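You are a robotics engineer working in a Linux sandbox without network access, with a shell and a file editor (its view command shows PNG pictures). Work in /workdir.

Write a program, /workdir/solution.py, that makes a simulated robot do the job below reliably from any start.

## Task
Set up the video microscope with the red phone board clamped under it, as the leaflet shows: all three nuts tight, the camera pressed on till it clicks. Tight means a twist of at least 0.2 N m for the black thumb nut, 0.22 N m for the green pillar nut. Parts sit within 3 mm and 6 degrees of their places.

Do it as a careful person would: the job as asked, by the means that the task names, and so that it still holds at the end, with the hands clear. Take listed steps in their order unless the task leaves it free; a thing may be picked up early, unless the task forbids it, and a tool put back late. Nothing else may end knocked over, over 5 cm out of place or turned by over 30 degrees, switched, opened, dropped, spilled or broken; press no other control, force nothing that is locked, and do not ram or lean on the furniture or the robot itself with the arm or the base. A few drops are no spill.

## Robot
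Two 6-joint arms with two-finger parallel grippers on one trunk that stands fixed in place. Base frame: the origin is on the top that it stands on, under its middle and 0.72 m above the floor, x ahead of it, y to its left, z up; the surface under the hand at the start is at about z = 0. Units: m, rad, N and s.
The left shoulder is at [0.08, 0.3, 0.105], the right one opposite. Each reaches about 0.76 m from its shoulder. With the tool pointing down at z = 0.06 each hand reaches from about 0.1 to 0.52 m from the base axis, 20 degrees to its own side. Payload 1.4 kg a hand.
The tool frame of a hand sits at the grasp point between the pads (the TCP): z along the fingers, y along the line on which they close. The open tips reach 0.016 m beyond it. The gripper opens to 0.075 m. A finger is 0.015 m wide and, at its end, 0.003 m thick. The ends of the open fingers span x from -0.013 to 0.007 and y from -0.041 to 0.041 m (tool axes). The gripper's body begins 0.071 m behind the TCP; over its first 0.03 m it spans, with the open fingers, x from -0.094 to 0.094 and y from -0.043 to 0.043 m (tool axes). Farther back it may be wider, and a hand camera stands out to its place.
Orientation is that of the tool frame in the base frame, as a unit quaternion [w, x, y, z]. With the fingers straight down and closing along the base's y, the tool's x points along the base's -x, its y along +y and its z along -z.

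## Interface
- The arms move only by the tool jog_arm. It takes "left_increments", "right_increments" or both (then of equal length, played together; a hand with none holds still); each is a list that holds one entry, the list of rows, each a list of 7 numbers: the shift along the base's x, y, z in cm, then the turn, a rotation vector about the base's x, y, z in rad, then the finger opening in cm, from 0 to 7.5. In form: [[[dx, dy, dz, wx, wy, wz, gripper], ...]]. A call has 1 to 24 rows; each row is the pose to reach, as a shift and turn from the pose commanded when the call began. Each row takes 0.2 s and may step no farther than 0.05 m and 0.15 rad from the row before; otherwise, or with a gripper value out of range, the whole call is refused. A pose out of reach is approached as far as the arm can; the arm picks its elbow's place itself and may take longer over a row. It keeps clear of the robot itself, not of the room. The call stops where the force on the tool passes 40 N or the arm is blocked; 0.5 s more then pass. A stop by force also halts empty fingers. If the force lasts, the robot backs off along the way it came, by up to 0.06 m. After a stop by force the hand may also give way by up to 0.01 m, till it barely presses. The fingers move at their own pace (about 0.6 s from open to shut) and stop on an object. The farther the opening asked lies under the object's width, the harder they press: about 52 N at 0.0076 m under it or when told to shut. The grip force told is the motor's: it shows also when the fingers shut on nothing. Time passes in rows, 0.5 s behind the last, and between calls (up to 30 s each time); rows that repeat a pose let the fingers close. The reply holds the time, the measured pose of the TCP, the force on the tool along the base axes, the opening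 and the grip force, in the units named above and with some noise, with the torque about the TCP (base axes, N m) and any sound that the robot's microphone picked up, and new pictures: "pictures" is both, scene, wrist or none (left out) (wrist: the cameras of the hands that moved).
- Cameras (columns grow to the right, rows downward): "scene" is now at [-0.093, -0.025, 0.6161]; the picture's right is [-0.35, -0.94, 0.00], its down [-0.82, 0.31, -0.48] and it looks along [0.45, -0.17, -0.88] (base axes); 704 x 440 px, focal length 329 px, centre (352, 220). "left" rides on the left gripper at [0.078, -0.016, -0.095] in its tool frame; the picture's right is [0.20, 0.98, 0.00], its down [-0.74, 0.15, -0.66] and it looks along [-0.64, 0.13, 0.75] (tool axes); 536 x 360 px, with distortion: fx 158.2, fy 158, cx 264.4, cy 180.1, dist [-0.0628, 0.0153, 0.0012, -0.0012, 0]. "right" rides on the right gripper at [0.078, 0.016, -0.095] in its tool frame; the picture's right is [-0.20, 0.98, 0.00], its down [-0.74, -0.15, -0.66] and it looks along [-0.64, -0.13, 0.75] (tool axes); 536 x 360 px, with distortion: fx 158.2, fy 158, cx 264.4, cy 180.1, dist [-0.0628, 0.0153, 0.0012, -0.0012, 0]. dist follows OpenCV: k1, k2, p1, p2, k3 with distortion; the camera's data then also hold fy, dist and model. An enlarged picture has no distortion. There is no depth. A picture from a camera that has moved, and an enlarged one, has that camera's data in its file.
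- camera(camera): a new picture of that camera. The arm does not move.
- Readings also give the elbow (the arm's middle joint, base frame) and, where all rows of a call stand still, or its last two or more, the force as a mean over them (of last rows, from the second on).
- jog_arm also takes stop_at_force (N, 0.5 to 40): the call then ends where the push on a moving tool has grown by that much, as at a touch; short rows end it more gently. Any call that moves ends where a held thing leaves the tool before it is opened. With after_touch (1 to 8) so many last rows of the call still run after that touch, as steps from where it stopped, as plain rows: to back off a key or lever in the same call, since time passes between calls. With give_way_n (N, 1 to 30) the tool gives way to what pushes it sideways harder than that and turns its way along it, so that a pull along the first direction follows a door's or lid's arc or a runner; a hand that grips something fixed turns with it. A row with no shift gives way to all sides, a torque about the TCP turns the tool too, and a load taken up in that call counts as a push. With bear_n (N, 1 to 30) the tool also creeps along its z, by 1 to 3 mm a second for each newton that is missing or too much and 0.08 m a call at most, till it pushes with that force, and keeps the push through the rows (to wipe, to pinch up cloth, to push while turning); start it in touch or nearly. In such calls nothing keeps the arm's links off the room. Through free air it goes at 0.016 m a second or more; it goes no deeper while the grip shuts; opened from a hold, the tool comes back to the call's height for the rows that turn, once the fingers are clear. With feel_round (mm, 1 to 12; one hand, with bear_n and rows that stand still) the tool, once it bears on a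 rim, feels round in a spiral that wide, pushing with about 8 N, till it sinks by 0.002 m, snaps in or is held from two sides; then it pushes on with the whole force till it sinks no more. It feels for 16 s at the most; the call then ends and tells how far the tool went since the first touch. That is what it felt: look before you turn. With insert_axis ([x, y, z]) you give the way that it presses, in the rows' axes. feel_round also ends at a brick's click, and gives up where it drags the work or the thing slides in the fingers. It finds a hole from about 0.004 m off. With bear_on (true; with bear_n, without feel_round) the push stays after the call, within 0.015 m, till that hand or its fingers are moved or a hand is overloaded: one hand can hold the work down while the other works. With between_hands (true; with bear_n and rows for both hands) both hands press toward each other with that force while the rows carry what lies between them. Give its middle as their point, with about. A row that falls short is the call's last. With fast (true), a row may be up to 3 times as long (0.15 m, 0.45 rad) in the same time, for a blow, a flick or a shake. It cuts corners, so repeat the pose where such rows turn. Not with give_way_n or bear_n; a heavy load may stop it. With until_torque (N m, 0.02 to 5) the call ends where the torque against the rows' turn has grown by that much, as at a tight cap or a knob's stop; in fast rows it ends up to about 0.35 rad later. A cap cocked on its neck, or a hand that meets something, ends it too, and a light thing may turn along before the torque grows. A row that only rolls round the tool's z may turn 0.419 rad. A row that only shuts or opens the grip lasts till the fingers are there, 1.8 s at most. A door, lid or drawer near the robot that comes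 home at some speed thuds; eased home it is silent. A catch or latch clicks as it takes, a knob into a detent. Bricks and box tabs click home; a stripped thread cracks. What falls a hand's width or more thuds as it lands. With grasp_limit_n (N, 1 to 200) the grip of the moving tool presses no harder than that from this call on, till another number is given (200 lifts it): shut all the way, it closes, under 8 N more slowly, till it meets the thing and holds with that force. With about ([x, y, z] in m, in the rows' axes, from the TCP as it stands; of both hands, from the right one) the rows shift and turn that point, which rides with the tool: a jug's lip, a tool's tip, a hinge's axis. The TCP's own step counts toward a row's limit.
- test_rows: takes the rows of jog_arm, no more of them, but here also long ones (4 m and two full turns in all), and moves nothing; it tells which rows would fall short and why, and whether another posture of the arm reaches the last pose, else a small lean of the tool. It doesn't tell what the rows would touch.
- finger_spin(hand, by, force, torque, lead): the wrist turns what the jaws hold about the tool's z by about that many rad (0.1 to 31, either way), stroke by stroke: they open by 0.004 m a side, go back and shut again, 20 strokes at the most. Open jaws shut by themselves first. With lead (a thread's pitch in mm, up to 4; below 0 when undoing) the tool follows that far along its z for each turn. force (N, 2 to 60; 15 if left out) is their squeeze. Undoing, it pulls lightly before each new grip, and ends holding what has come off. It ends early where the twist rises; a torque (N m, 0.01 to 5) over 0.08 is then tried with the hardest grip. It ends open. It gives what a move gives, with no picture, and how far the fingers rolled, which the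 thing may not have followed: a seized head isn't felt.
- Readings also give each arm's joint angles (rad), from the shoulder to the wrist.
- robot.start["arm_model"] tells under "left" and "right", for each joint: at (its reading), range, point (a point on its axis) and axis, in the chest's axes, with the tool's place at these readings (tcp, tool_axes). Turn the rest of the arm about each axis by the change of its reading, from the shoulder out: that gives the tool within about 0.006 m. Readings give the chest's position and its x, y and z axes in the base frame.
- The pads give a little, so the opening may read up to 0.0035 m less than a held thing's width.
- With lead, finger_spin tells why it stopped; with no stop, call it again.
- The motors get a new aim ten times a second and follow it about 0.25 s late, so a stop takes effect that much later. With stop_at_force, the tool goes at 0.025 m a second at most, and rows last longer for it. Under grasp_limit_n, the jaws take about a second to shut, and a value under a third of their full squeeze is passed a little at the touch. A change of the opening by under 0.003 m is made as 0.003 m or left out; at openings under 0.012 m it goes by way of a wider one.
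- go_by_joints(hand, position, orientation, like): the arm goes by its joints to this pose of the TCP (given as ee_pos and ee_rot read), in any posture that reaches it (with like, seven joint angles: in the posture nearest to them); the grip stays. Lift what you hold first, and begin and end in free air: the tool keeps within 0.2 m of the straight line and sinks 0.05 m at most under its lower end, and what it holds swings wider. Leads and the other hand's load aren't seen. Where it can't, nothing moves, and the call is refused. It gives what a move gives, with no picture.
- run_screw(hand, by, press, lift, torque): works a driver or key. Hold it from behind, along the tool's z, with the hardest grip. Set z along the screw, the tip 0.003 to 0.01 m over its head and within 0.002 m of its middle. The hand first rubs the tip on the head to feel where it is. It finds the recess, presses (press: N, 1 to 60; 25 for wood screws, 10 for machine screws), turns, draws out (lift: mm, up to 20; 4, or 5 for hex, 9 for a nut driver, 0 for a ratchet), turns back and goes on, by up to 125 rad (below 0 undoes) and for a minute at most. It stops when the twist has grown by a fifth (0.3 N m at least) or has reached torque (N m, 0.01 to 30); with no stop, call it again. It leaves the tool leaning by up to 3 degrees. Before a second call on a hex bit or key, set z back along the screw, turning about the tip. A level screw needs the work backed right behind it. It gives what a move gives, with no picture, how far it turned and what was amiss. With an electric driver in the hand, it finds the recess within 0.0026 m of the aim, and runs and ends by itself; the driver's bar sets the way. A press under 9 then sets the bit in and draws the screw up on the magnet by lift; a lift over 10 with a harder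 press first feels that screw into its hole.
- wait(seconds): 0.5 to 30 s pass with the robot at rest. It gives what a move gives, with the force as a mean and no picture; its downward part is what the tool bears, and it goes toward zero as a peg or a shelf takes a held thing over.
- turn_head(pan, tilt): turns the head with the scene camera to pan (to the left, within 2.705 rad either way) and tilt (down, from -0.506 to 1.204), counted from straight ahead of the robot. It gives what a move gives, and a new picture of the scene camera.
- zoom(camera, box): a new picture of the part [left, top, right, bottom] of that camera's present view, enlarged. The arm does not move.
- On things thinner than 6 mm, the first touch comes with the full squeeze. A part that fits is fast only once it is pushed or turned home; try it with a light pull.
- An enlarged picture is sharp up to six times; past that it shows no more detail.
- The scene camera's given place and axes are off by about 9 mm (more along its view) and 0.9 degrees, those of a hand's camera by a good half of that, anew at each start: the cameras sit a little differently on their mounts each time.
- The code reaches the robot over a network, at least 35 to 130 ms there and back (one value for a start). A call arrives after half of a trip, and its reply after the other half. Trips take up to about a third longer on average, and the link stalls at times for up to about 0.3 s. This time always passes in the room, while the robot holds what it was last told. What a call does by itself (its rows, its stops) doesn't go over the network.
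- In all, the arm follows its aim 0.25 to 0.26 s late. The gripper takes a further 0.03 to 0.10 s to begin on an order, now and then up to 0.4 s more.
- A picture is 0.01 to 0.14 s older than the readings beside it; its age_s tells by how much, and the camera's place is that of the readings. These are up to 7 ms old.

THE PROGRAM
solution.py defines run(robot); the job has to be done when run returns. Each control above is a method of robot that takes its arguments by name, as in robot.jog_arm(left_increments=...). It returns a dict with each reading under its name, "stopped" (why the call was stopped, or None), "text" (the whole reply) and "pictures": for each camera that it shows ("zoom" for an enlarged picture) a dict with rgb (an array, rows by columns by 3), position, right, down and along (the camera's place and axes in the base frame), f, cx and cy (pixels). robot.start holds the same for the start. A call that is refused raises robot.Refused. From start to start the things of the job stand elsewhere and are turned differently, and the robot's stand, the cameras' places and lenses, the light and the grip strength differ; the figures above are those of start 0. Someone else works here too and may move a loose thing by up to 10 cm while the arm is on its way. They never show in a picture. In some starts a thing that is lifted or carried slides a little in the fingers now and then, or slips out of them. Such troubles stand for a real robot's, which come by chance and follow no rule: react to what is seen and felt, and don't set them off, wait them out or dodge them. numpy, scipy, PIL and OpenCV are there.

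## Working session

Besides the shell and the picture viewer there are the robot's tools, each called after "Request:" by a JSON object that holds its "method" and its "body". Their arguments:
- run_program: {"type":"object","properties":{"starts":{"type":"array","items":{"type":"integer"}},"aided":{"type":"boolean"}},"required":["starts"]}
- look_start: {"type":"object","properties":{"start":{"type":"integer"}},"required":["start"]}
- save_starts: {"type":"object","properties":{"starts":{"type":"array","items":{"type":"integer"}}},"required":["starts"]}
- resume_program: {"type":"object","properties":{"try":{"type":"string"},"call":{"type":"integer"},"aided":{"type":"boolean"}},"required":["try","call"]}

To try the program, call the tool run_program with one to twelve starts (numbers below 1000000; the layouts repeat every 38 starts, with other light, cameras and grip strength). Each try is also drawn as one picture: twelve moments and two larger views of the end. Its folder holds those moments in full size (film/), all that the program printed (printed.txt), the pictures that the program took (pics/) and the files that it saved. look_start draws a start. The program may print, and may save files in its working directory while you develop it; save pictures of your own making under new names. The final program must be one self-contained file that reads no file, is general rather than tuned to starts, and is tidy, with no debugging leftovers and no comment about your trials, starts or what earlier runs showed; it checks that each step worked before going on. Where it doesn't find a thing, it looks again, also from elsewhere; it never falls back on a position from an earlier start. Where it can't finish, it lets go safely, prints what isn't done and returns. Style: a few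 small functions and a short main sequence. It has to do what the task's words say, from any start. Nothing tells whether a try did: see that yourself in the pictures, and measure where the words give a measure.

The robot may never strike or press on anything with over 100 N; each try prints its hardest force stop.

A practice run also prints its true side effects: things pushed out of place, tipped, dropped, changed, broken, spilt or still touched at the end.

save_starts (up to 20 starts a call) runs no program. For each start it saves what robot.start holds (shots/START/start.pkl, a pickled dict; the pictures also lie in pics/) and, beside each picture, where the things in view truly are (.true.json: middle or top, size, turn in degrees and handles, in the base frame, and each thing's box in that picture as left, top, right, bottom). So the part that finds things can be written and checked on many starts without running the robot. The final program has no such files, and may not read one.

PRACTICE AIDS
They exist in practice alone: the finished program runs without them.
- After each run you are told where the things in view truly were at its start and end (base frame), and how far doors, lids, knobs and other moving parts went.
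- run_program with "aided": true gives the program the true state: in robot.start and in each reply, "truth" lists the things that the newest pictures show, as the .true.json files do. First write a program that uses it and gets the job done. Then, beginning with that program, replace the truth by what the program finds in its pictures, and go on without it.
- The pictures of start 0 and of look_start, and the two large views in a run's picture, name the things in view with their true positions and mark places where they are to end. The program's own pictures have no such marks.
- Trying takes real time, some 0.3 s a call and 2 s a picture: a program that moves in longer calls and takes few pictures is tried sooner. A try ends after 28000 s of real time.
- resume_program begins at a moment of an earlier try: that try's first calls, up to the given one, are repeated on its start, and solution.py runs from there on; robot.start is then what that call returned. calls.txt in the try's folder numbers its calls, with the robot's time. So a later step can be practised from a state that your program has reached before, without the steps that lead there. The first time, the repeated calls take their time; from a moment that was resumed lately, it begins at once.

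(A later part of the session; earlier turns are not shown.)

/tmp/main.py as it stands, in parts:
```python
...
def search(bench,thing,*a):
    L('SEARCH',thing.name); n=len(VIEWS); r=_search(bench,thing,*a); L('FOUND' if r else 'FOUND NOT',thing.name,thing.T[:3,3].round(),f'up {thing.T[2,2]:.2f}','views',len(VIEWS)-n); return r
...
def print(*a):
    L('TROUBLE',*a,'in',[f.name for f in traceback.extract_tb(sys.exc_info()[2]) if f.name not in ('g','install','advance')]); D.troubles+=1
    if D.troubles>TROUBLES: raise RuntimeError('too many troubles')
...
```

```bash
cd /workdir; grep -h "settle" runs/05[3-8]*/dbg.txt | grep "sag \[" | python3 -c "
import sys,re,numpy as np
n=0;big=[]
for l in sys.stdin:
    m=re.search(r'sag \[(.*)\]',l); v=np.array(m.group(1).split(),float); big.append(np.abs(v).max()); n+=1
print(n,np.percentile(big,[50,90,99,100]))"; awk -F'[][ ]' '$2>=923 && $2<=1010' runs/058_start83/dbg.txt | grep -v "see#" | cut -c1-230 | head -60
```

```text
1588 [ 9.   20.   34.13 52.  ]
[923 1761s] RESULT blue camera True (0.0 -0.2 -0.2 | -0.2 0.6 0.1)
[923 1761s] CHECKPOINT 15 923
[923 1761s] ===== monitor left pinch 1 tilt 70 drop 0 sweep 0 cost 1.3  from [ 599. -115.    4.] cpu 0 LEAN 0.00 j3 -0.002
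[926 1768s]   grip (27,) width 26.9 squeeze 0.0
[929 1775s]   settle l 1 calls, miss (0.3 -1.2 0.5 | -0.8 0.1 0.2) F [-0.6  0.1 -0.7] sag 
[933 1783s]   settle l 3 calls, miss (-0.4 -0.4 0.8 | -0.1 -0.2 0.1) F [0.3 0.  0.2] sag [  0.  -2. -10.  24.  -3.  18.]
[934 1784s]   grip (0, 200) width 13.4 squeeze 59.9
[937 1786s] in hand (-0.6 0.7 0.8 | -0.4 -0.0 0.2)
[939 1798s] attend 303 mm 7 deg
[948 1806s]   settle l 3 calls, miss (-0.7 0.5 -2.2 | -0.0 0.2 -0.2) F [ 0.3 -1.3 -0.5] sag [ -1.  -5. -23.   2.   1.  16.]
[957 1814s] WIGGLE monitor ros (0.0 -0.9 16.1 | -0.2 0.0 0.2) level 18.0 rest 0.0 F [ 1.  -0.5  0.2]
[960 1823s] WIGGLE monitor hop (2.5 -2.8 14.7 | -0.5 -0.5 0.2) level 18.0 rest 0.0 F [ 0.9 -0.9  0.8]
[961 1825s]     slide: off (3.1 -5.3 14.0 | -1.5 -1.2 -0.0) aim [-0.   1.4 -8.5] F [ 1.1 -1.8  0.7] T  w 13.4
[962 1830s] ROCK monitor ros (4.7 -6.8 14.9 | -2.0 -1.7 0.3) level 18.0 rest 0.0 F [ 2.1 -2.   0.3]
[963 1831s]     slide: off (4.7 -10.3 13.4 | -2.9 -2.1 0.1) aim [ 0.3  2.6 -7.9] F [ 1.8 -1.3  1.8] T  w 13.4
[964 1836s] ROCK monitor ros (5.0 -10.8 14.2 | -3.2 -2.3 0.6) level 18.0 rest 0.0 F [ 0.9 -1.5  0.5]
[965 1838s]     slide: off (4.9 -14.2 12.2 | -4.2 -2.6 0.6) aim [ 0.4  2.3 -7.2] F [ 0.5 -0.3  1.1] T  w 13.4
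[966 1843s] ROCK monitor ros (5.5 -15.8 12.4 | -4.7 -2.9 0.8) level 18.0 rest 0.0 F [-1.9  2.4 -1.4]
[967 1844s]     slide: off (5.5 -19.5 12.1 | -5.8 -3.1 0.7) aim [ 0.2  2.4 -8.7] F [ 0.2 -1.3  0.8] T  w 13.4
[968 1849s] ROCK monitor ros (6.1 -21.0 13.2 | -6.2 -3.6 1.0) level 18.0 rest 0.0 F [-1.2  1.1 -1.1]
[968 1849s] TROUBLE the monitor does not go down; trying again in ['deliver', 'slide', 'slide']
[971 1850s] in hand (0.1 0.5 1.4 | -0.9 -0.1 -0.3)
[975 1864s] TEXT jog_arm ['stopped in row 11 (left hand): the arm was blocked; the commanded pose is now the measured one']
[976 1866s] TROUBLE stopped in row 11 (left hand): the arm was blocked; the commanded pose is now the measured one; trying again in ['recover', 'set_down', 'settle', 'settle', 'glide', 'send', 'send']
[980 1869s] in hand (-5.8 1.0 6.1 | -1.1 -5.9 -0.0)
[981 1872s] TEXT jog_arm ['stopped in row 7 (left hand): the arm was blocked; the commanded pose is now the measured one']
[982 1874s] TROUBLE The left arm was held up: stopped in row 7 (left hand): the arm was blocked; the commanded pose is now the measured one in ['swing', 'swing', 'send', 'send']
[983 1876s] TEXT jog_arm ['stopped in row 7 (left hand): the arm was blocked; the commanded pose is now the measured one']
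[984 1878s] TROUBLE The left arm was held up: stopped in row 7 (left hand): the arm was blocked; the commanded pose is now the measured one in ['swing', 'swing', 'send', 'send']
[985 1880s] TEXT jog_arm ['stopped in row 7 (left hand): the arm was blocked; the commanded pose is now the measured one']
[986 1882s] TROUBLE The left arm was held up: stopped in row 7 (left hand): the arm was blocked; the commanded pose is now the measured one in ['swing', 'swing', 'send', 'send']
[986 1882s] TROUBLE the left arm does not get through; trying again in ['recover', 'set_down', 'travel', 'swing']
[989 1883s] in hand (-8.8 1.3 8.4 | -1.5 -8.8 -0.1)
[990 1886s] TEXT jog_arm ['stopped in row 7 (left hand): the arm was blocked; the commanded pose is now the measured one']
[991 1888s] TROUBLE The left arm was held up: stopped in row 7 (left hand): the arm was blocked; the commanded pose is now the measured one in ['swing', 'swing', 'send', 'send']
[992 1890s] TEXT jog_arm ['stopped in row 7 (left hand): the arm was blocked; the commanded pose is now the measured one']
[993 1892s] TROUBLE The left arm was held up: stopped in row 7 (left hand): the arm was blocked; the commanded pose is now the measured one in ['swing', 'swing', 'send', 'send']
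[994 1894s] TEXT jog_arm ['stopped in row 7 (left hand): the arm was blocked; the commanded pose is now the measured one']
[995 1896s] TROUBLE The left arm was held up: stopped in row 7 (left hand): the arm was blocked; the commanded pose is now the measured one in ['swing', 'swing', 'send', 'send']
[995 1896s] TROUBLE the left arm does not get through; trying again in ['recover', 'set_down', 'travel', 'swing']
[998 1897s] in hand (-9.6 1.4 9.0 | -1.5 -9.7 0.0)
[999 1900s] TEXT jog_arm ['stopped in row 7 (left hand): the arm was blocked; the commanded pose is now the measured one']
[1000 1902s] TROUBLE The left arm was held up: stopped in row 7 (left hand): the arm was blocked; the commanded pose is now the measured one in ['swing', 'swing', 'send', 'send']
[1001 1904s] TEXT jog_arm ['stopped in row 7 (left hand): the arm was blocked; the commanded pose is now the measured one']
[1002 1906s] TROUBLE The left arm was held up: stopped in row 7 (left hand): the arm was blocked; the commanded pose is now the measured one in ['swing', 'swing', 'send', 'send']
[1003 1908s] TEXT jog_arm ['stopped in row 7 (left hand): the arm was blocked; the commanded pose is now the measured one']
[1004 1910s] TROUBLE The left arm was held up: stopped in row 7 (left hand): the arm was blocked; the commanded pose is now the measured one in ['swing', 'swing', 'send', 'send']
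[1004 1910s] TROUBLE the left arm does not get through; trying again in ['recover', 'set_down', 'travel', 'swing']
[1007 1910s] in hand (-9.8 1.6 9.1 | -1.6 -9.8 0.2)
[1008 1914s] TEXT jog_arm ['stopped in row 7 (left hand): the arm was blocked; the commanded pose is now the measured one']
[1009 1915s] TROUBLE The left arm was held up: stopped in row 7 (left hand): the arm was blocked; the commanded pose is now the measured one in ['swing', 'swing', 'send', 'send']
[1010 1918s] TEXT jog_arm ['stopped in row 7 (left hand): the arm was blocked; the commanded pose is now the measured one']
```

```bash
cd /workdir; for r in 055_start42 056_start72 056_start75 057_start195; do echo == $r; grep -B3 -A1 "TEXT.*blocked" runs/$r/dbg.txt | grep -v "see#" | cut -c1-250 | head -14; done; sed -n 1,60p dev/exp/dbg.py | cut -c1-240; cat runs/059_start85/dbg.txt | grep -E "LAG (lifted|swung|glide|up|over|after)" | cut -c1-200
```

```text
== 055_start42
[981 1948s]     press_on: off (-1.3 1.4 -1.6 | 0.4 0.2 -0.2) aim [-12.7  28.2 -61.6] F [-0.1  0.8  5.4] T [ 0.07 -0.01  0.01] w 42.8
[982 1949s]     press_on: off (-2.6 1.0 -2.9 | 0.5 0.2 -0.3) aim [-15.7  37.4 -74.8] F [-0.1 -0.6 10.3] T [ 0.1   0.02 -0.03] w 42.8
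[983 1951s]     press_on: off (-2.0 1.8 -4.0 | 0.5 0.2 -0.2) aim [-20.6  46.2 -88.2] F [ 0.7 -1.5 11.3] T [0.09 0.04 0.01] w 42.8
[984 1952s] TEXT jog_arm ['stopped in row 3 (left hand): the arm was blocked; the commanded pose is now the measured one']
[985 1954s]     press_on: off (0.7 -2.4 2.6 | -1.1 -0.3 -0.0) aim [ 0.9  3.3 -5.5] F [ 0.49 -0.36 -0.67] T [-0.04 -0.04  0.04] w 42.8
== 056_start72
[1016 2009s]     press_on: off (-4.6 1.4 -8.2 | 0.6 0.9 -0.3) aim [-36.3  55.5 -86.2] F [ 0.1  1.2 14.3] T [ 0.09  0.09 -0.09] w 42.4
[1017 2010s]     press_on: off (-4.5 1.8 -9.1 | 0.6 0.9 -0.3) aim [-42.5  64.3 -96.7] F [ 0.   1.  16.6] T [-0.01  0.1  -0.07] w 42.4
[1018 2012s]     press_on: off (-4.8 3.5 -11.8 | 0.8 1.0 -0.6) aim [ -48.8   71.5 -102.6] F [-0.6 -1.8 18.2] T [ 0.01  0.09 -0.01] w 42.4
[1019 2013s] TEXT jog_arm ['stopped in row 2 (left hand): the arm was blocked; the commanded pose is now the measured one']
[1020 2015s]     press_on: off (0.1 -2.2 0.5 | -1.7 -0.9 -0.7) aim [-1.2  0.3 -2.7] F [-0.23  0.36  2.99] T [ 0.06  0.09 -0.01] w 42.4
== 056_start75
[958 1761s]     press_on: off (-3.3 1.1 -6.3 | 1.0 0.9 -0.3) aim [-25.7  41.  -76. ] F [ 0.8  1.6 10. ] T [ 0.01  0.   -0.03] w 42.6
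[959 1762s]     press_on: off (-2.2 1.7 -7.5 | 1.0 0.7 -0.3) aim [-32.6  49.4 -90. ] F [ 0.3 -0.2 12.2] T [ 0.01  0.   -0.02] w 42.6
[960 1764s]     press_on: off (-3.0 1.4 -9.0 | 0.7 0.7 -0.3) aim [ -38.2   58.5 -100.2] F [-0.1 -1.2 14.7] T [0.01 0.01 0.  ] w 42.6
[961 1765s] TEXT jog_arm ['stopped in row 3 (left hand): the arm was blocked; the commanded pose is now the measured one']
[962 1767s]     press_on: off (0.4 -2.7 0.8 | -1.6 -0.7 -0.1) aim [-2.4  1.4 -8.3] F [ 0.18 -0.31  0.37] T [-0.04 -0.03 -0.03] w 42.9
== 057_start195
[1651 3647s] TEXT jog_arm ['stopped in row 9 (left hand): the arm was blocked; the commanded pose is now the measured one']
[1652 3649s] TROUBLE stopped in row 9 (left hand): the arm was blocked; the commanded pose is now the measured one; trying again in ['deliver', 'enter', 'enter', 'glide', 'send', 'send']
--
[1675 3689s] in hand (16.2 1.2 -17.2 | -0.8 2.2 0.4)
[1676 3695s] TEXT jog_arm ['stopped in row 22 (left hand): the arm was blocked; the commanded pose is now the measured one']
[1677 3697s] TROUBLE The left arm was held up: stopped in row 22 (left hand): the arm was blocked; the commanded pose is now the measured one in ['swing', 'swing', 'send', 'send']
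[1678 3699s] TEXT jog_arm ['stopped in row 3 (left hand): the arm was blocked; the commanded pose is now the measured one']
[1679 3701s] TROUBLE The left arm was held up: stopped in row 3 (left hand): the arm was blocked; the commanded pose is now the measured one in ['swing', 'swing', 'send', 'send']
[1680 3703s] TEXT jog_arm ['stopped in row 3 (left hand): the arm was blocked; the commanded pose is now the measured one']
[1681 3704s] TROUBLE The left arm was held up: stopped in row 3 (left hand): the arm was blocked; the commanded pose is now the measured one in ['swing', 'swing', 'send', 'send']
--
[1712 3756s] TEXT jog_arm ['stopped in row 9 (left hand): the arm was blocked; the commanded pose is now the measured one']
[1713 3758s] TROUBLE stopped in row 9 (left hand): the arm was blocked; the commanded pose is now the measured one; trying again in ['deliver', 'carry', 'settle', 'settle', 'glide', 'send', 'send']
# ---- development instrumentation
import re, pickle, time, base64, zlib, traceback, sys
np.set_printoptions(precision=2,suppress=True,linewidth=200)
class D: fits=[]; calls=0; log=open('dbg.txt','w'); n=0; pics=True; truth={}; t=0; bench=None; last=None
def L(*a): D.log.write(f'[{D.calls} {D.t:.0f}s] '+' '.join(map(str,a))+'\n'); D.log.flush()
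class Spy:
    def __init__(s,r): s.__dict__['r']=r
    def __getattr__(s,k):
        f=getattr(s.r,k)
        if not callable(f) or k=='Refused': return f
        def g(**kw):
            o=f(**kw); D.calls+=1; D.t=o.get('time',D.t)
            if k!='zoom': D.last=o
            if D.t>globals().get('LIMIT',3000): raise RuntimeError('time limit')
            for t in o.get('truth',[]):
                c=1000*np.array(t['centre']); old=D.truth.setdefault(t['name'],[])
                if old and min(norm(c-u) for u in old)>12 and not any(a.held and key_of(a.held)==TRUTH.get(t['name'],[0])[0] for a in (D.bench.arms if D.bench else [])): L('MOVED',t['name'],c.round(),t['foot_top_z'])
                if not old or min(norm(c-u) for u in old)>12: old.append(c)
            if k!='zoom':
                odd=[l for l in o['text'].split('\n') if l.strip() and not re.match(r'(left|right)_(ee_pos|ee_rot|ft_force|torque|width|grasp_force|joint angles|elbow|mean force)|chest|head|time|stops so far|truth|taken|(left|right) joints 
                if odd: L('TEXT',k,odd)
            return o
        return g
def overlay(view,items,others=()):
    im=np.clip(view.rgb,0,255).astype('u1')[:,:,::-1].copy()
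    for k,(shape,T) in enumerate(items):
        e=Edges(view,shape,T,[it for j,it in enumerate(items) if j!=k]+list(others))
        if len(e.local)==0: continue
        px,off,w=e.peaks(T,5); good=(w*np.exp(-0.5*(off/1.3)**2)).max(1)>0.3
        for u,g in zip(px,good): cv2.circle(im,(int(round(u[0])),int(round(u[1]))),1,(0,255,0) if g else (0,0,255),-1)
    return im
def fmt(g): return '('+' '.join(f'{v:.1f}' for v in g[:3])+' | '+' '.join(f'{math.degrees(v):.1f}' for v in g[3:])+')'
_locate=locate
def locate(view,shape,T,cov,others):
    f=_locate(view,shape,T,cov,others); D.fits.append((f,T,cov,others)); del D.fits[:-2]; return f
_see=Bench.see
_learn=Bench.learn
def learn(self,camera,thing,fit): D.used=fit; return _learn(self,camera,thing,fit)
Bench.learn=learn
def see(self,view,camera,thing,*a,**k):
    D.fits=[]; D.used=None
    ok=_see(self,view,camera,thing,*a,**k); far=len(D.fits)>1 and D.used is D.fits[1][0]; f,T,cov,others=D.fits[far]; D.n+=1
    if far: L(f'FAR #{D.n}',camera.name[0],thing.name,f'{D.fits[0][0].score:.2f}/{D.fits[0][0].count} -> {f.score:.2f}/{f.count}',fmt(gap(T,f.T)))
    L(f'see#{D.n} {camera.name[0]} {thing.name}: {"ok" if ok else "NO"} sc {f.score:.2f} n {f.count} moved',fmt(gap(T,f.T)),'sd',fmt(np.sqrt(np.diag(cov))),f'px/mm {view.scale(thing.middle):.1f}')
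    if ok and camera.name and thing.name!='fingers' and view.rgb.shape[1]<1000:
        nm=lambda sh: next((k for k,v in SHAPES.items() if v is sh),None) or ('fingers',sh.solids[0].corners[:,1].min()*2-6,1.5)
        with open('obs.pkl','ab') as fo: pickle.dump(dict(n=D.n,name=thing.name,shape=nm(thing.shape),cam=camera.name,jpg=cv2.imencode('.jpg',np.clip(view.rgb,0,255).astype('u1'),[1,95])[1],f=view.f,centre=view.centre,C=view.T,T=f.T,cov=cov
    if D.pics:
        im=overlay(view,[(thing.shape,f.T)],others); cv2.putText(im,f'{D.n} {thing.name} {f.score:.2f}',(4,16),0,0.55,(255,0,255),2); cv2.imwrite(f's{D.n:04d}.jpg',im,[1,85])
    return ok
Bench.see=see
_find=Survey.find
def find(self,*a,**k):
    m,f=_find(self,*a,**k); L(f'  find merit {m:.2f}',f.T[:3,3].round() if f else None); return m,f
Survey.find=find
TRUTH={'teal board cradle':('cradle',90,(0,0)),'red phone board':('board',90,(0,0)),'gold board clamp':('clamp',-90,(0,-0.5)),'black thumb nut':('thumb',0,(0,0)),'green pillar nut':('green',0,(0,0)),
'thick silver washer':('washer',0,(0,0)),'long black spacer':('long',0,(0,0)),'short orange spacer':('orange',0,(0,0)),'white ring lamp':('lamp',90,(-48.5,0)),'grey focus arm':('focus',90,(-47,0)),
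'black monitor bracket':('bracket',90,(0,-64)),'black zoom lens':('lens',0,(0,0)),'blue microscope camera':('camera',0,(0,0)),'small white monitor':('monitor',90,(0,0))}
def truth_pose(t):
    n,dy,m=TRUTH[t['name']]; R=rz(math.radians(t['yaw']+dy)); p=1000*np.array(t['centre'],float); p[2]=1000*t['foot_top_z'][0]
[112 130s] LAG lifted 12.0 (3.5 0.3 11.5 | -0.5 -1.9 0.0) joints [  3. -16.  -5. -15.   5.  -2.] q [-0.14  0.39  1.78  0.15  0.76  0.54] F [ 0.2 -0.3 -2.3]
[113 135s] LAG swung 7.7 (1.6 -0.6 7.5 | -1.0 -0.5 -0.2) joints [  4.   4. -24.   1.   9.  -1.] q [-0.84  0.56  0.85  0.8   0.62  0.4 ] F [ 1.1  0.5 -0.3]
[114 137s] LAG glide 9.0 (0.3 -1.0 8.9 | -1.5 -1.0 -0.2) joints [  1. -14.   6. -24.   6.  -2.] q [-0.83  0.57  0.82  0.83  0.62  0.4 ] F [-0.9  0.3 -1.4]
[115 140s] LAG glide 11.4 (-0.4 -1.4 11.3 | -1.6 -1.2 -0.3) joints [ -1.  -9. -10. -15.   5.   0.] q [-0.83  0.56  0.83  0.81  0.63  0.4 ] F [ 0.3 -0.5 -0.5]
[116 142s] LAG glide 9.1 (0.2 -0.9 9.0 | -1.4 -1.1 -0.2) joints [  1. -10.  -1. -19.   6.   0.] q [-0.83  0.56  0.82  0.81  0.63  0.4 ] F [ 0.1 -0.3 -1.2]
[117 145s] LAG glide 9.1 (0.5 -2.3 8.8 | -1.6 -1.2 -0.3) joints [ -0.  -8.  -1. -25.   6.   0.] q [-0.83  0.52  0.98  0.7   0.63  0.4 ] F [ 0.2 -0.3 -1.5]
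[118 147s] LAG glide 11.7 (0.7 -2.1 11.5 | -1.7 -1.4 -0.2) joints [ -1. -10.  -8. -20.   4.   1.] q [-0.83  0.51  1.    0.69  0.63  0.4 ] F [-1.4  0.5 -1.5]
[119 150s] LAG glide 10.1 (0.8 -1.6 9.9 | -1.4 -1.1 -0.1) joints [ -0.  -7. -10. -14.   3.  -1.] q [-0.83  0.51  1.    0.68  0.63  0.4 ] F [-0.5  0.3 -2. ]
[120 152s] LAG glide 11.2 (0.7 -1.5 11.0 | -1.6 -1.2 -0.3) joints [  1.  -9.  -8. -17.   7.   2.] q [-0.83  0.5   1.07  0.62  0.62  0.4 ] F [-0.6  0.7 -1.3]
[121 154s] LAG glide 10.4 (0.2 -3.1 9.9 | -1.7 -1.1 -0.3) joints [ -2.  -9.  -3. -25.   5.  -4.] q [-0.83  0.48  1.12  0.58  0.63  0.4 ] F [-0.6  0.5 -1.6]
[122 157s] LAG glide 10.2 (0.7 -1.6 10.1 | -1.4 -1.1 -0.1) joints [  0.  -9.  -6. -17.   4.  -2.] q [-0.83  0.49  1.13  0.57  0.63  0.4 ] F [ 0.  -0.7 -1.1]
[123 158s] LAG up 5.6 (1.4 -0.2 5.4 | -1.1 -0.7 0.0) joints [  3. -11.  11. -24.   4.  -2.] q [-0.84  0.56  0.81  0.81  0.63  0.4 ] F [-3.2  3.8 -4.7]
[124 164s] LAG over spot 12.1 (5.2 1.5 10.8 | -0.1 -2.3 0.5) joints [  2. -10.  -2. -28.  -4.  -5.] q [ 0.    0.06  2.25 -0.2   0.01  0.01] F [ 0.7 -1.  -1. ]
[125 167s] LAG glide 4.9 (2.4 -0.6 4.3 | 0.2 -0.7 -0.0) joints [-3. -3. -6. -4. -4.  2.] q [ 0.01  0.11  2.31 -0.34  0.01  0.  ] F [-0.8 -0.2 -1. ]
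```

```bash
cd /workdir; cat dev/src/00_base.py | sed -n 1,30p; cat dev/ed.py; grep -n "def \|class " dev/mock.py dev/t_fast.py; cat dev/exp/main1.py | cut -c1-220; sed -n 60,140p dev/exp/dbg.py | cut -c1-200
```

```text
"""Sets up the video microscope as its leaflet shows.

Every part has a small solid model. Its place is found by fitting that model's edges to enlarged pictures, both
where it lies and in the fingers, and it is then steered onto its seat relative to the stand seen in the same view.
Lengths are in mm, angles in rad; poses are 4 x 4 matrices in the base frame.
"""
import math
from contextlib import contextmanager, suppress
from dataclasses import dataclass, replace
from functools import lru_cache
from itertools import islice, product

import cv2
import numpy as np
from scipy import ndimage
from scipy.sparse.csgraph import dijkstra
from scipy.spatial.distance import cdist
from scipy.spatial.transform import Rotation

PI = math.pi
UP = np.array([0.0, 0.0, 1.0])


class Trouble(Exception):
    """A step did not work out."""


class Hopeless(Exception):
    """The job cannot go on."""

def P(f): return f if '/' in f else next(__import__('glob').iglob('/workdir/dev/src/'+f+'*'))
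def sub(f,a,b,new):
    f=P(f); s=open(f).read(); assert s.count(a)==1,(f,a,s.count(a)); i=s.index(a); j=s.index(b,i+1) if b else len(s); open(f,'w').write(s[:i]+new+s[j:])
def rep(f,a,b):
    f=P(f); s=open(f).read(); assert s.count(a)==1,(f,a,s.count(a)); open(f,'w').write(s.replace(a,b))
dev/mock.py:4:def short(p): return NAMES[p.name.replace('left ','').replace('right ','')]
dev/mock.py:5:class NoClutter:
dev/mock.py:6:    def distance(s,p): return np.full(len(p),100.)
dev/mock.py:7:class Rob: pass
dev/mock.py:8:def mock(n,standT):
dev/t_fast.py:5:def shuffle(b,rng,size):
dev/t_fast.py:12:def teleport():
dev/t_fast.py:14:    def swing(s,arm,q): arm.reading=arm.aim=q-arm.offset; arm.sag=np.zeros(6)
dev/t_fast.py:15:    def travel(s,arm,q,opening=None):
dev/t_fast.py:19:def make(seed,jit,n):
def off(plan):
    part=plan.part; return fmt(min((gap(g,part.T) for g in (plan.goal,part.seat.T)),key=lambda e:norm(e[3:])))
def _trace(name,method):
    f=globals()[name]
    def g(*a,**k):
        plan=next(x for x in a if isinstance(x,Plan)); arm=plan.arm; _s=getattr(arm,method); n=D.calls
        def send(*b,**kk):
            try: _s(*b,**kk)
            finally:
                if name!='screw_down' or arm.opening==0: L(f'    {name}: off',off(plan),'aim',gap(arm.T,arm.aimed)[:3].round(1),'F',arm.force,'T',arm.torque if name!='slide' else '',f'w {arm.width:.1f}')
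        setattr(arm,method,send)
        try: r=f(*a,**k); L('  ',name.upper(),D.calls-n,f'drop {plan.drop:.0f}'); return r
        finally: delattr(arm,method)
    globals()[name]=g
_trace('slide','line'); _trace('screw_down','send'); _trace('press_on','send')
_wiggle=wiggle
def wiggle(bench,plan,T,size,depth,hopping=False):
    _wiggle(bench,plan,T,size,depth,hopping); L('WIGGLE' if size==4 else 'TAMP' if size>4 else 'ROCK',key_of(plan.part),'hop' if hopping else 'ros',off(plan),f'level {plan.part.seat.snug:.1f} rest {resting_height(plan):.
_lay=lay; OFFSET=0; D.forced=[]
def force(plan,h):
    if OFFSET and D.forced.count(plan.part.name)<(1 if plan.part.shape is BOARD else REPEAT):
        D.forced.append(plan.part.name); e=np.random.default_rng().normal(0,OFFSET,3); plan.arm.glide(over(plan.part,moved(plan.goal,np.array([e[0],e[1],0,0,0,e[2]/70])),h)); L('FORCED',e); return True
def lay(bench,plan):
    n=D.calls; _lay(bench,plan); L('LAID',D.calls-n,off(plan)); force(plan,3)
_enter=enter; _slide=slide; REPEAT=1
def enter(bench,plan):
    D.skip=plan.part.shape is CRADLE and force(plan,5.5)
    if not D.skip: _enter(bench,plan)
def slide(bench,plan):
    if not D.skip: _slide(bench,plan)
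_push=push_edge
def push_edge(bench,part,point,way,distance):
    L('PUSH',point[:2],f'{distance:.1f}'); _l=Arm.line
    def line(s,T,step=25.0,**k):
        _l(s,T,step,**k)
        if step==0.8: L('    pushed',s.hand[0],fmt(gap(T,s.T)),'F',s.force)
    Arm.line=line
    try: return _push(bench,part,point,way,distance)
    finally: Arm.line=_l
_beside=beside_stud
def beside_stud(plan,k):
    _r=plan.arm.relax
    def relax(): L('FELT',off(plan),'F',plan.arm.force); _r()
    plan.arm.relax=relax
    try: return _beside(plan,k)
    finally: del plan.arm.relax
_choose=choose
def choose(bench,part):
    t=time.process_time(); plan=_choose(bench,part); part=plan.part; L('=====',part.name,plan_str(part,plan),'' if plan.stopover is None else f'STOPOVER {plan.stopover[:2,3]}','from',part.T[:3,3].round(),f'cpu {time.proc
_lift=lift
def lift(bench,plan): _lift(bench,plan); L('in hand',fmt(gap(inv(plan.grasp),plan.part.local)))
_search=search
def search(bench,thing,*a):
    L('SEARCH',thing.name); n=len(VIEWS); r=_search(bench,thing,*a); L('FOUND' if r else 'FOUND NOT',thing.name,thing.T[:3,3].round(),f'up {thing.T[2,2]:.2f}','views',len(VIEWS)-n); return r
def truth_of(bench,part,cam):
    return [t for t in (bench.robot.camera(camera=cam).get('truth',[]) if TRUE else []) if TRUTH.get(t['name'],[0])[0]==key_of(part) and norm(1000*np.array(t['centre'])[:2]-part.middle[:2])<25]
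_check=check
def check(bench,plan):
    part=plan.part; _check(bench,plan); L('RESULT',part.name,part.seated,off(plan),*[f"TRUE {(1000*np.array(t['foot_top_z'])).round()}" for t in truth_of(bench,part,plan.arm.hand)])
def print(*a):
    L('TROUBLE',*a,'in',[f.name for f in traceback.extract_tb(sys.exc_info()[2]) if f.name not in ('g','install','advance')]); D.troubles+=1
    if D.troubles>TROUBLES: raise RuntimeError('too many troubles')
DROP=[]; _send=Arm.send
def send(s,path,**k):
    p=s.held
    if p and key_of(p) in DROP and sys._getframe(1).f_code.co_name=='swing':
        DROP.remove(key_of(p)); n=min(int(np.random.default_rng().uniform(3,16)),len(path))
        _send(s,path[:n]); L('TROUBLE forced drop',p.T[:3,3].round()); s.opening=s.width+7; _send(s,[path[n-1]]*2); s.opening=0; return _send(s,[path[n-1]]*5)
    return _send(s,path,**k)
Arm.send=send
_attend=attend
def attend(bench,plan):
    _attend(bench,plan); w=plan.arm.other.camera.T[:3,3]-plan.part.seat.T[:3,3]-UP*plan.part.seat.entry; L('attend',f'{norm(w):.0f} mm {math.degrees(math.asin(unit(w)[2])):.0f} deg')
_survey_table=survey_table
def survey_table(bench): _survey_table(bench); L('MISSING',[t.name for t in bench.things if not t.found])
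D.troubles=0; TRUE=True; TROUBLES=12; TODO=range(16)
def run(robot):
    robot=Spy(robot)
    try:
        if BLOB: bench,stand,parts=restore(robot,BLOB); D.calls=CALL; D.bench=bench
        else:
            D.bench=bench=Bench(robot); add_kit(bench); parts=bench.parts; stand=bench.stand
            prepare(bench); L('STAND',stand.T[:2,3].round(),round(math.degrees(yaw_of(stand.T))))
        for k,part in enumerate(parts):
            if part.seated or k not in TODO: continue
            save(str(k),(bench,stand,parts))
            try:
                install(bench,part)
                for _ in range((REPEAT-1)*(OFFSET>0 and k==0)): part.seated=False; part.failed=[]; install(bench,part)
            except Hopeless as t:
                L('TROUBLE',t)
                if k in (0,6,7,8,9,10) or any(a.held for a in bench.arms): raise
                L('SKIP',part.name)
        save('end',(bench,stand,parts)); finish(bench)
        L('DONE',f'cpu {time.process_time():.0f}',time.strftime('%H:%M:%S'))
    except Exception: L('FAILED',traceback.format_exc()); sys.stdout.write(traceback.format_exc()[-150:])
    n,dy,m=TRUTH[t['name']]; R=rz(math.radians(t['yaw']+dy)); p=1000*np.array(t['centre'],float); p[2]=1000*t['foot_top_z'][0]
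    return n,pose(p-R@[m[0],m[1],0],R)
def key_of(p): return next((k for k in ('holder','cradle','board','clamp','thumb','green','washer','long','orange','lamp','focus','bracket','lens','camera','monitor') if k in p.name),'')
def compare(bench,things):
    tr=[truth_pose(t) for t in bench.robot.camera(camera='scene').get('truth',[]) if t['name'] in TRUTH]
    for p in things:
        c=[T for n,T in tr if n==key_of(p)]
        if c:
            T=min(c,key=lambda T:norm(T[:3,3]-p.T[:3,3])); e=gap(T,p.T); s=2*PI/p.symmetry; e[5]=(yaw_of(p.T)-yaw_of(T)+s/2)%s-s/2; e[3:5]=0
            L('TRUTH',p.name,'at',T[:3,3].round(),'err',fmt(e))
SHAPES={k:v for k,v in globals().items() if isinstance(v,Shape)}
def save(name,state):
    import io
    class P(pickle.Pickler):
        def persistent_id(s,o):
            if isinstance(o,Spy): return 'robot'
            if isinstance(o,Shape): return next((k for k,v in SHAPES.items() if v is o),'STAND')
            if isinstance(o,dict) and hasattr(o.get('rgb'),'shape'): return ('lens',{k:(v if k!='rgb' else v.shape) for k,v in o.items()})
            if isinstance(o,Survey): return ('none',)
            if isinstance(o,Clutter): return ('clutter',o.height.astype('u1'))
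            if type(o).__module__==Bench.__module__ and False: return None
            if isinstance(o,type) and o.__module__==Bench.__module__: return ('class',o.__name__)
    f=io.BytesIO(); P(f,2).dump(state); open(f'ck_{name}_{D.calls}.z','wb').write(zlib.compress(f.getvalue())); L('CHECKPOINT',name,D.calls)
def restore(robot,blob):
    import io
    cache={}
    class U(pickle.Unpickler):
        def persistent_load(s,i):
            if i=='robot': return robot
            if isinstance(i,str): return SHAPES[i]
            if i[0]=='none': return None
            if i[0]=='class': return globals()[i[1]]
            if i[0]=='lens': return dict(i[1],rgb=np.zeros(i[1]['rgb'],'u1'))
            c=Clutter.__new__(Clutter); c.set_heights(i[1].astype(int)); return c
    bench,stand,parts=U(io.BytesIO(zlib.decompress(base64.b64decode(blob)))).load()
    bench.least_room=0.5
    class B:
        belief=Belief(); things=[]
        def add(s,t): s.things.append(t); return t
    b=B(); b.stand=b.add(Thing(b.belief,'stand',STAND)); bench.stand=stand
    for t in bench.things: t.__dict__.setdefault('seated',False); t.__dict__.setdefault('dropped',False)
    bench.arms[1].other,bench.arms[0].other=bench.arms
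    add_kit(b); bench.plan=None
    for a in bench.arms: a.foot=pose((60,300*SIDE[a.hand],0)); a.__dict__.setdefault("adrift",False)
    for p,n in zip(parts,b.things[1:]):
        host=p.seat.host; p.pinches=n.pinches; p.failed=[]; p.seat=replace(n.seat,host=host)
        for k,v in n.__dict__.items(): p.__dict__.setdefault(k,v)
    bench.surveys=[]; keep=bench.clutter; Clutter.__init__=lambda s,_: s.set_heights(keep.height)
    return bench,stand,parts
def errs(bench):
    for a in bench.arms: L(a.hand,'joint err mrad',(a.errors[:6]*1000).round(),'sd',(1000*np.sqrt(np.diag(bench.belief.P)[a.slot][:6])).round(),'cam',a.camera.local[:3,3])
    L('head',fmt(gap(np.eye(4),bench.head.local)))

_read=Arm.read
def read(s,r):
    _read(s,r); s.force=np.array(r.get(s.hand+'_mean force',r[s.hand+'_ft_force'])); s.torque=np.array(r[s.hand+'_torque']); s.squeeze=r[s.hand+'_grasp_force']
Arm.read=read
_settle=Arm.settle
def settle(self,T,*a,**k):
    n=D.calls; r=_settle(self,T,*a,**k); L('  settle',self.hand[0],D.calls-n,'calls, miss',fmt(gap(T,self.T)),'F',self.force,'sag',(1000*self.sag).round() if self.sag.any() else ''); return r
Arm.settle=settle
_grip=Arm.grip
def grip(self,*a,**k):
    _grip(self,*a,**k); L('  grip',a,f'width {self.width:.1f} squeeze {self.squeeze}')
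Arm.grip=grip
def pinch_no(part,pl): return part.pinches.index(pl.pinch) if pl.pinch in part.pinches else f'w{pl.pinch.width:.0f}'
def plan_str(part,pl): return f"{pl.arm.hand} pinch {pinch_no(part,pl)} tilt {math.degrees(math.asin(-pl.grasp[2,0])):.0f}{'s%.0f'%math.degrees(pl.skew) if pl.skew else ''} drop {pl.drop:.0f} sweep {m
def snap(bench,name,pts,cam=None):
    v=(cam or bench.head).zoom(pts,15); cv2.imwrite(name+'.jpg',np.clip(v.rgb,0,255).astype('u1')[:,:,::-1])
_Survey=Survey.__init__; VIEWS=[]
def _init(s,camera,view,bodies):
    _Survey(s,camera,view,bodies); b=D.bench
    if b is None or not hasattr(b.robot,'camera'): return
    VIEWS.append(dict(cam=camera.name,rgb=cv2.imencode('.jpg',np.clip(view.rgb,0,255).astype('u1')[:,:,::-1],[1,97])[1],f=view.f,centre=view.centre,T=view.told,q=[a.q for a in b.arms],truth=b.robot.ca
    pickle.dump(VIEWS,open('views.pkl','wb'))
Survey.__init__=_init
L('WALL',time.strftime('%H:%M:%S'))
```

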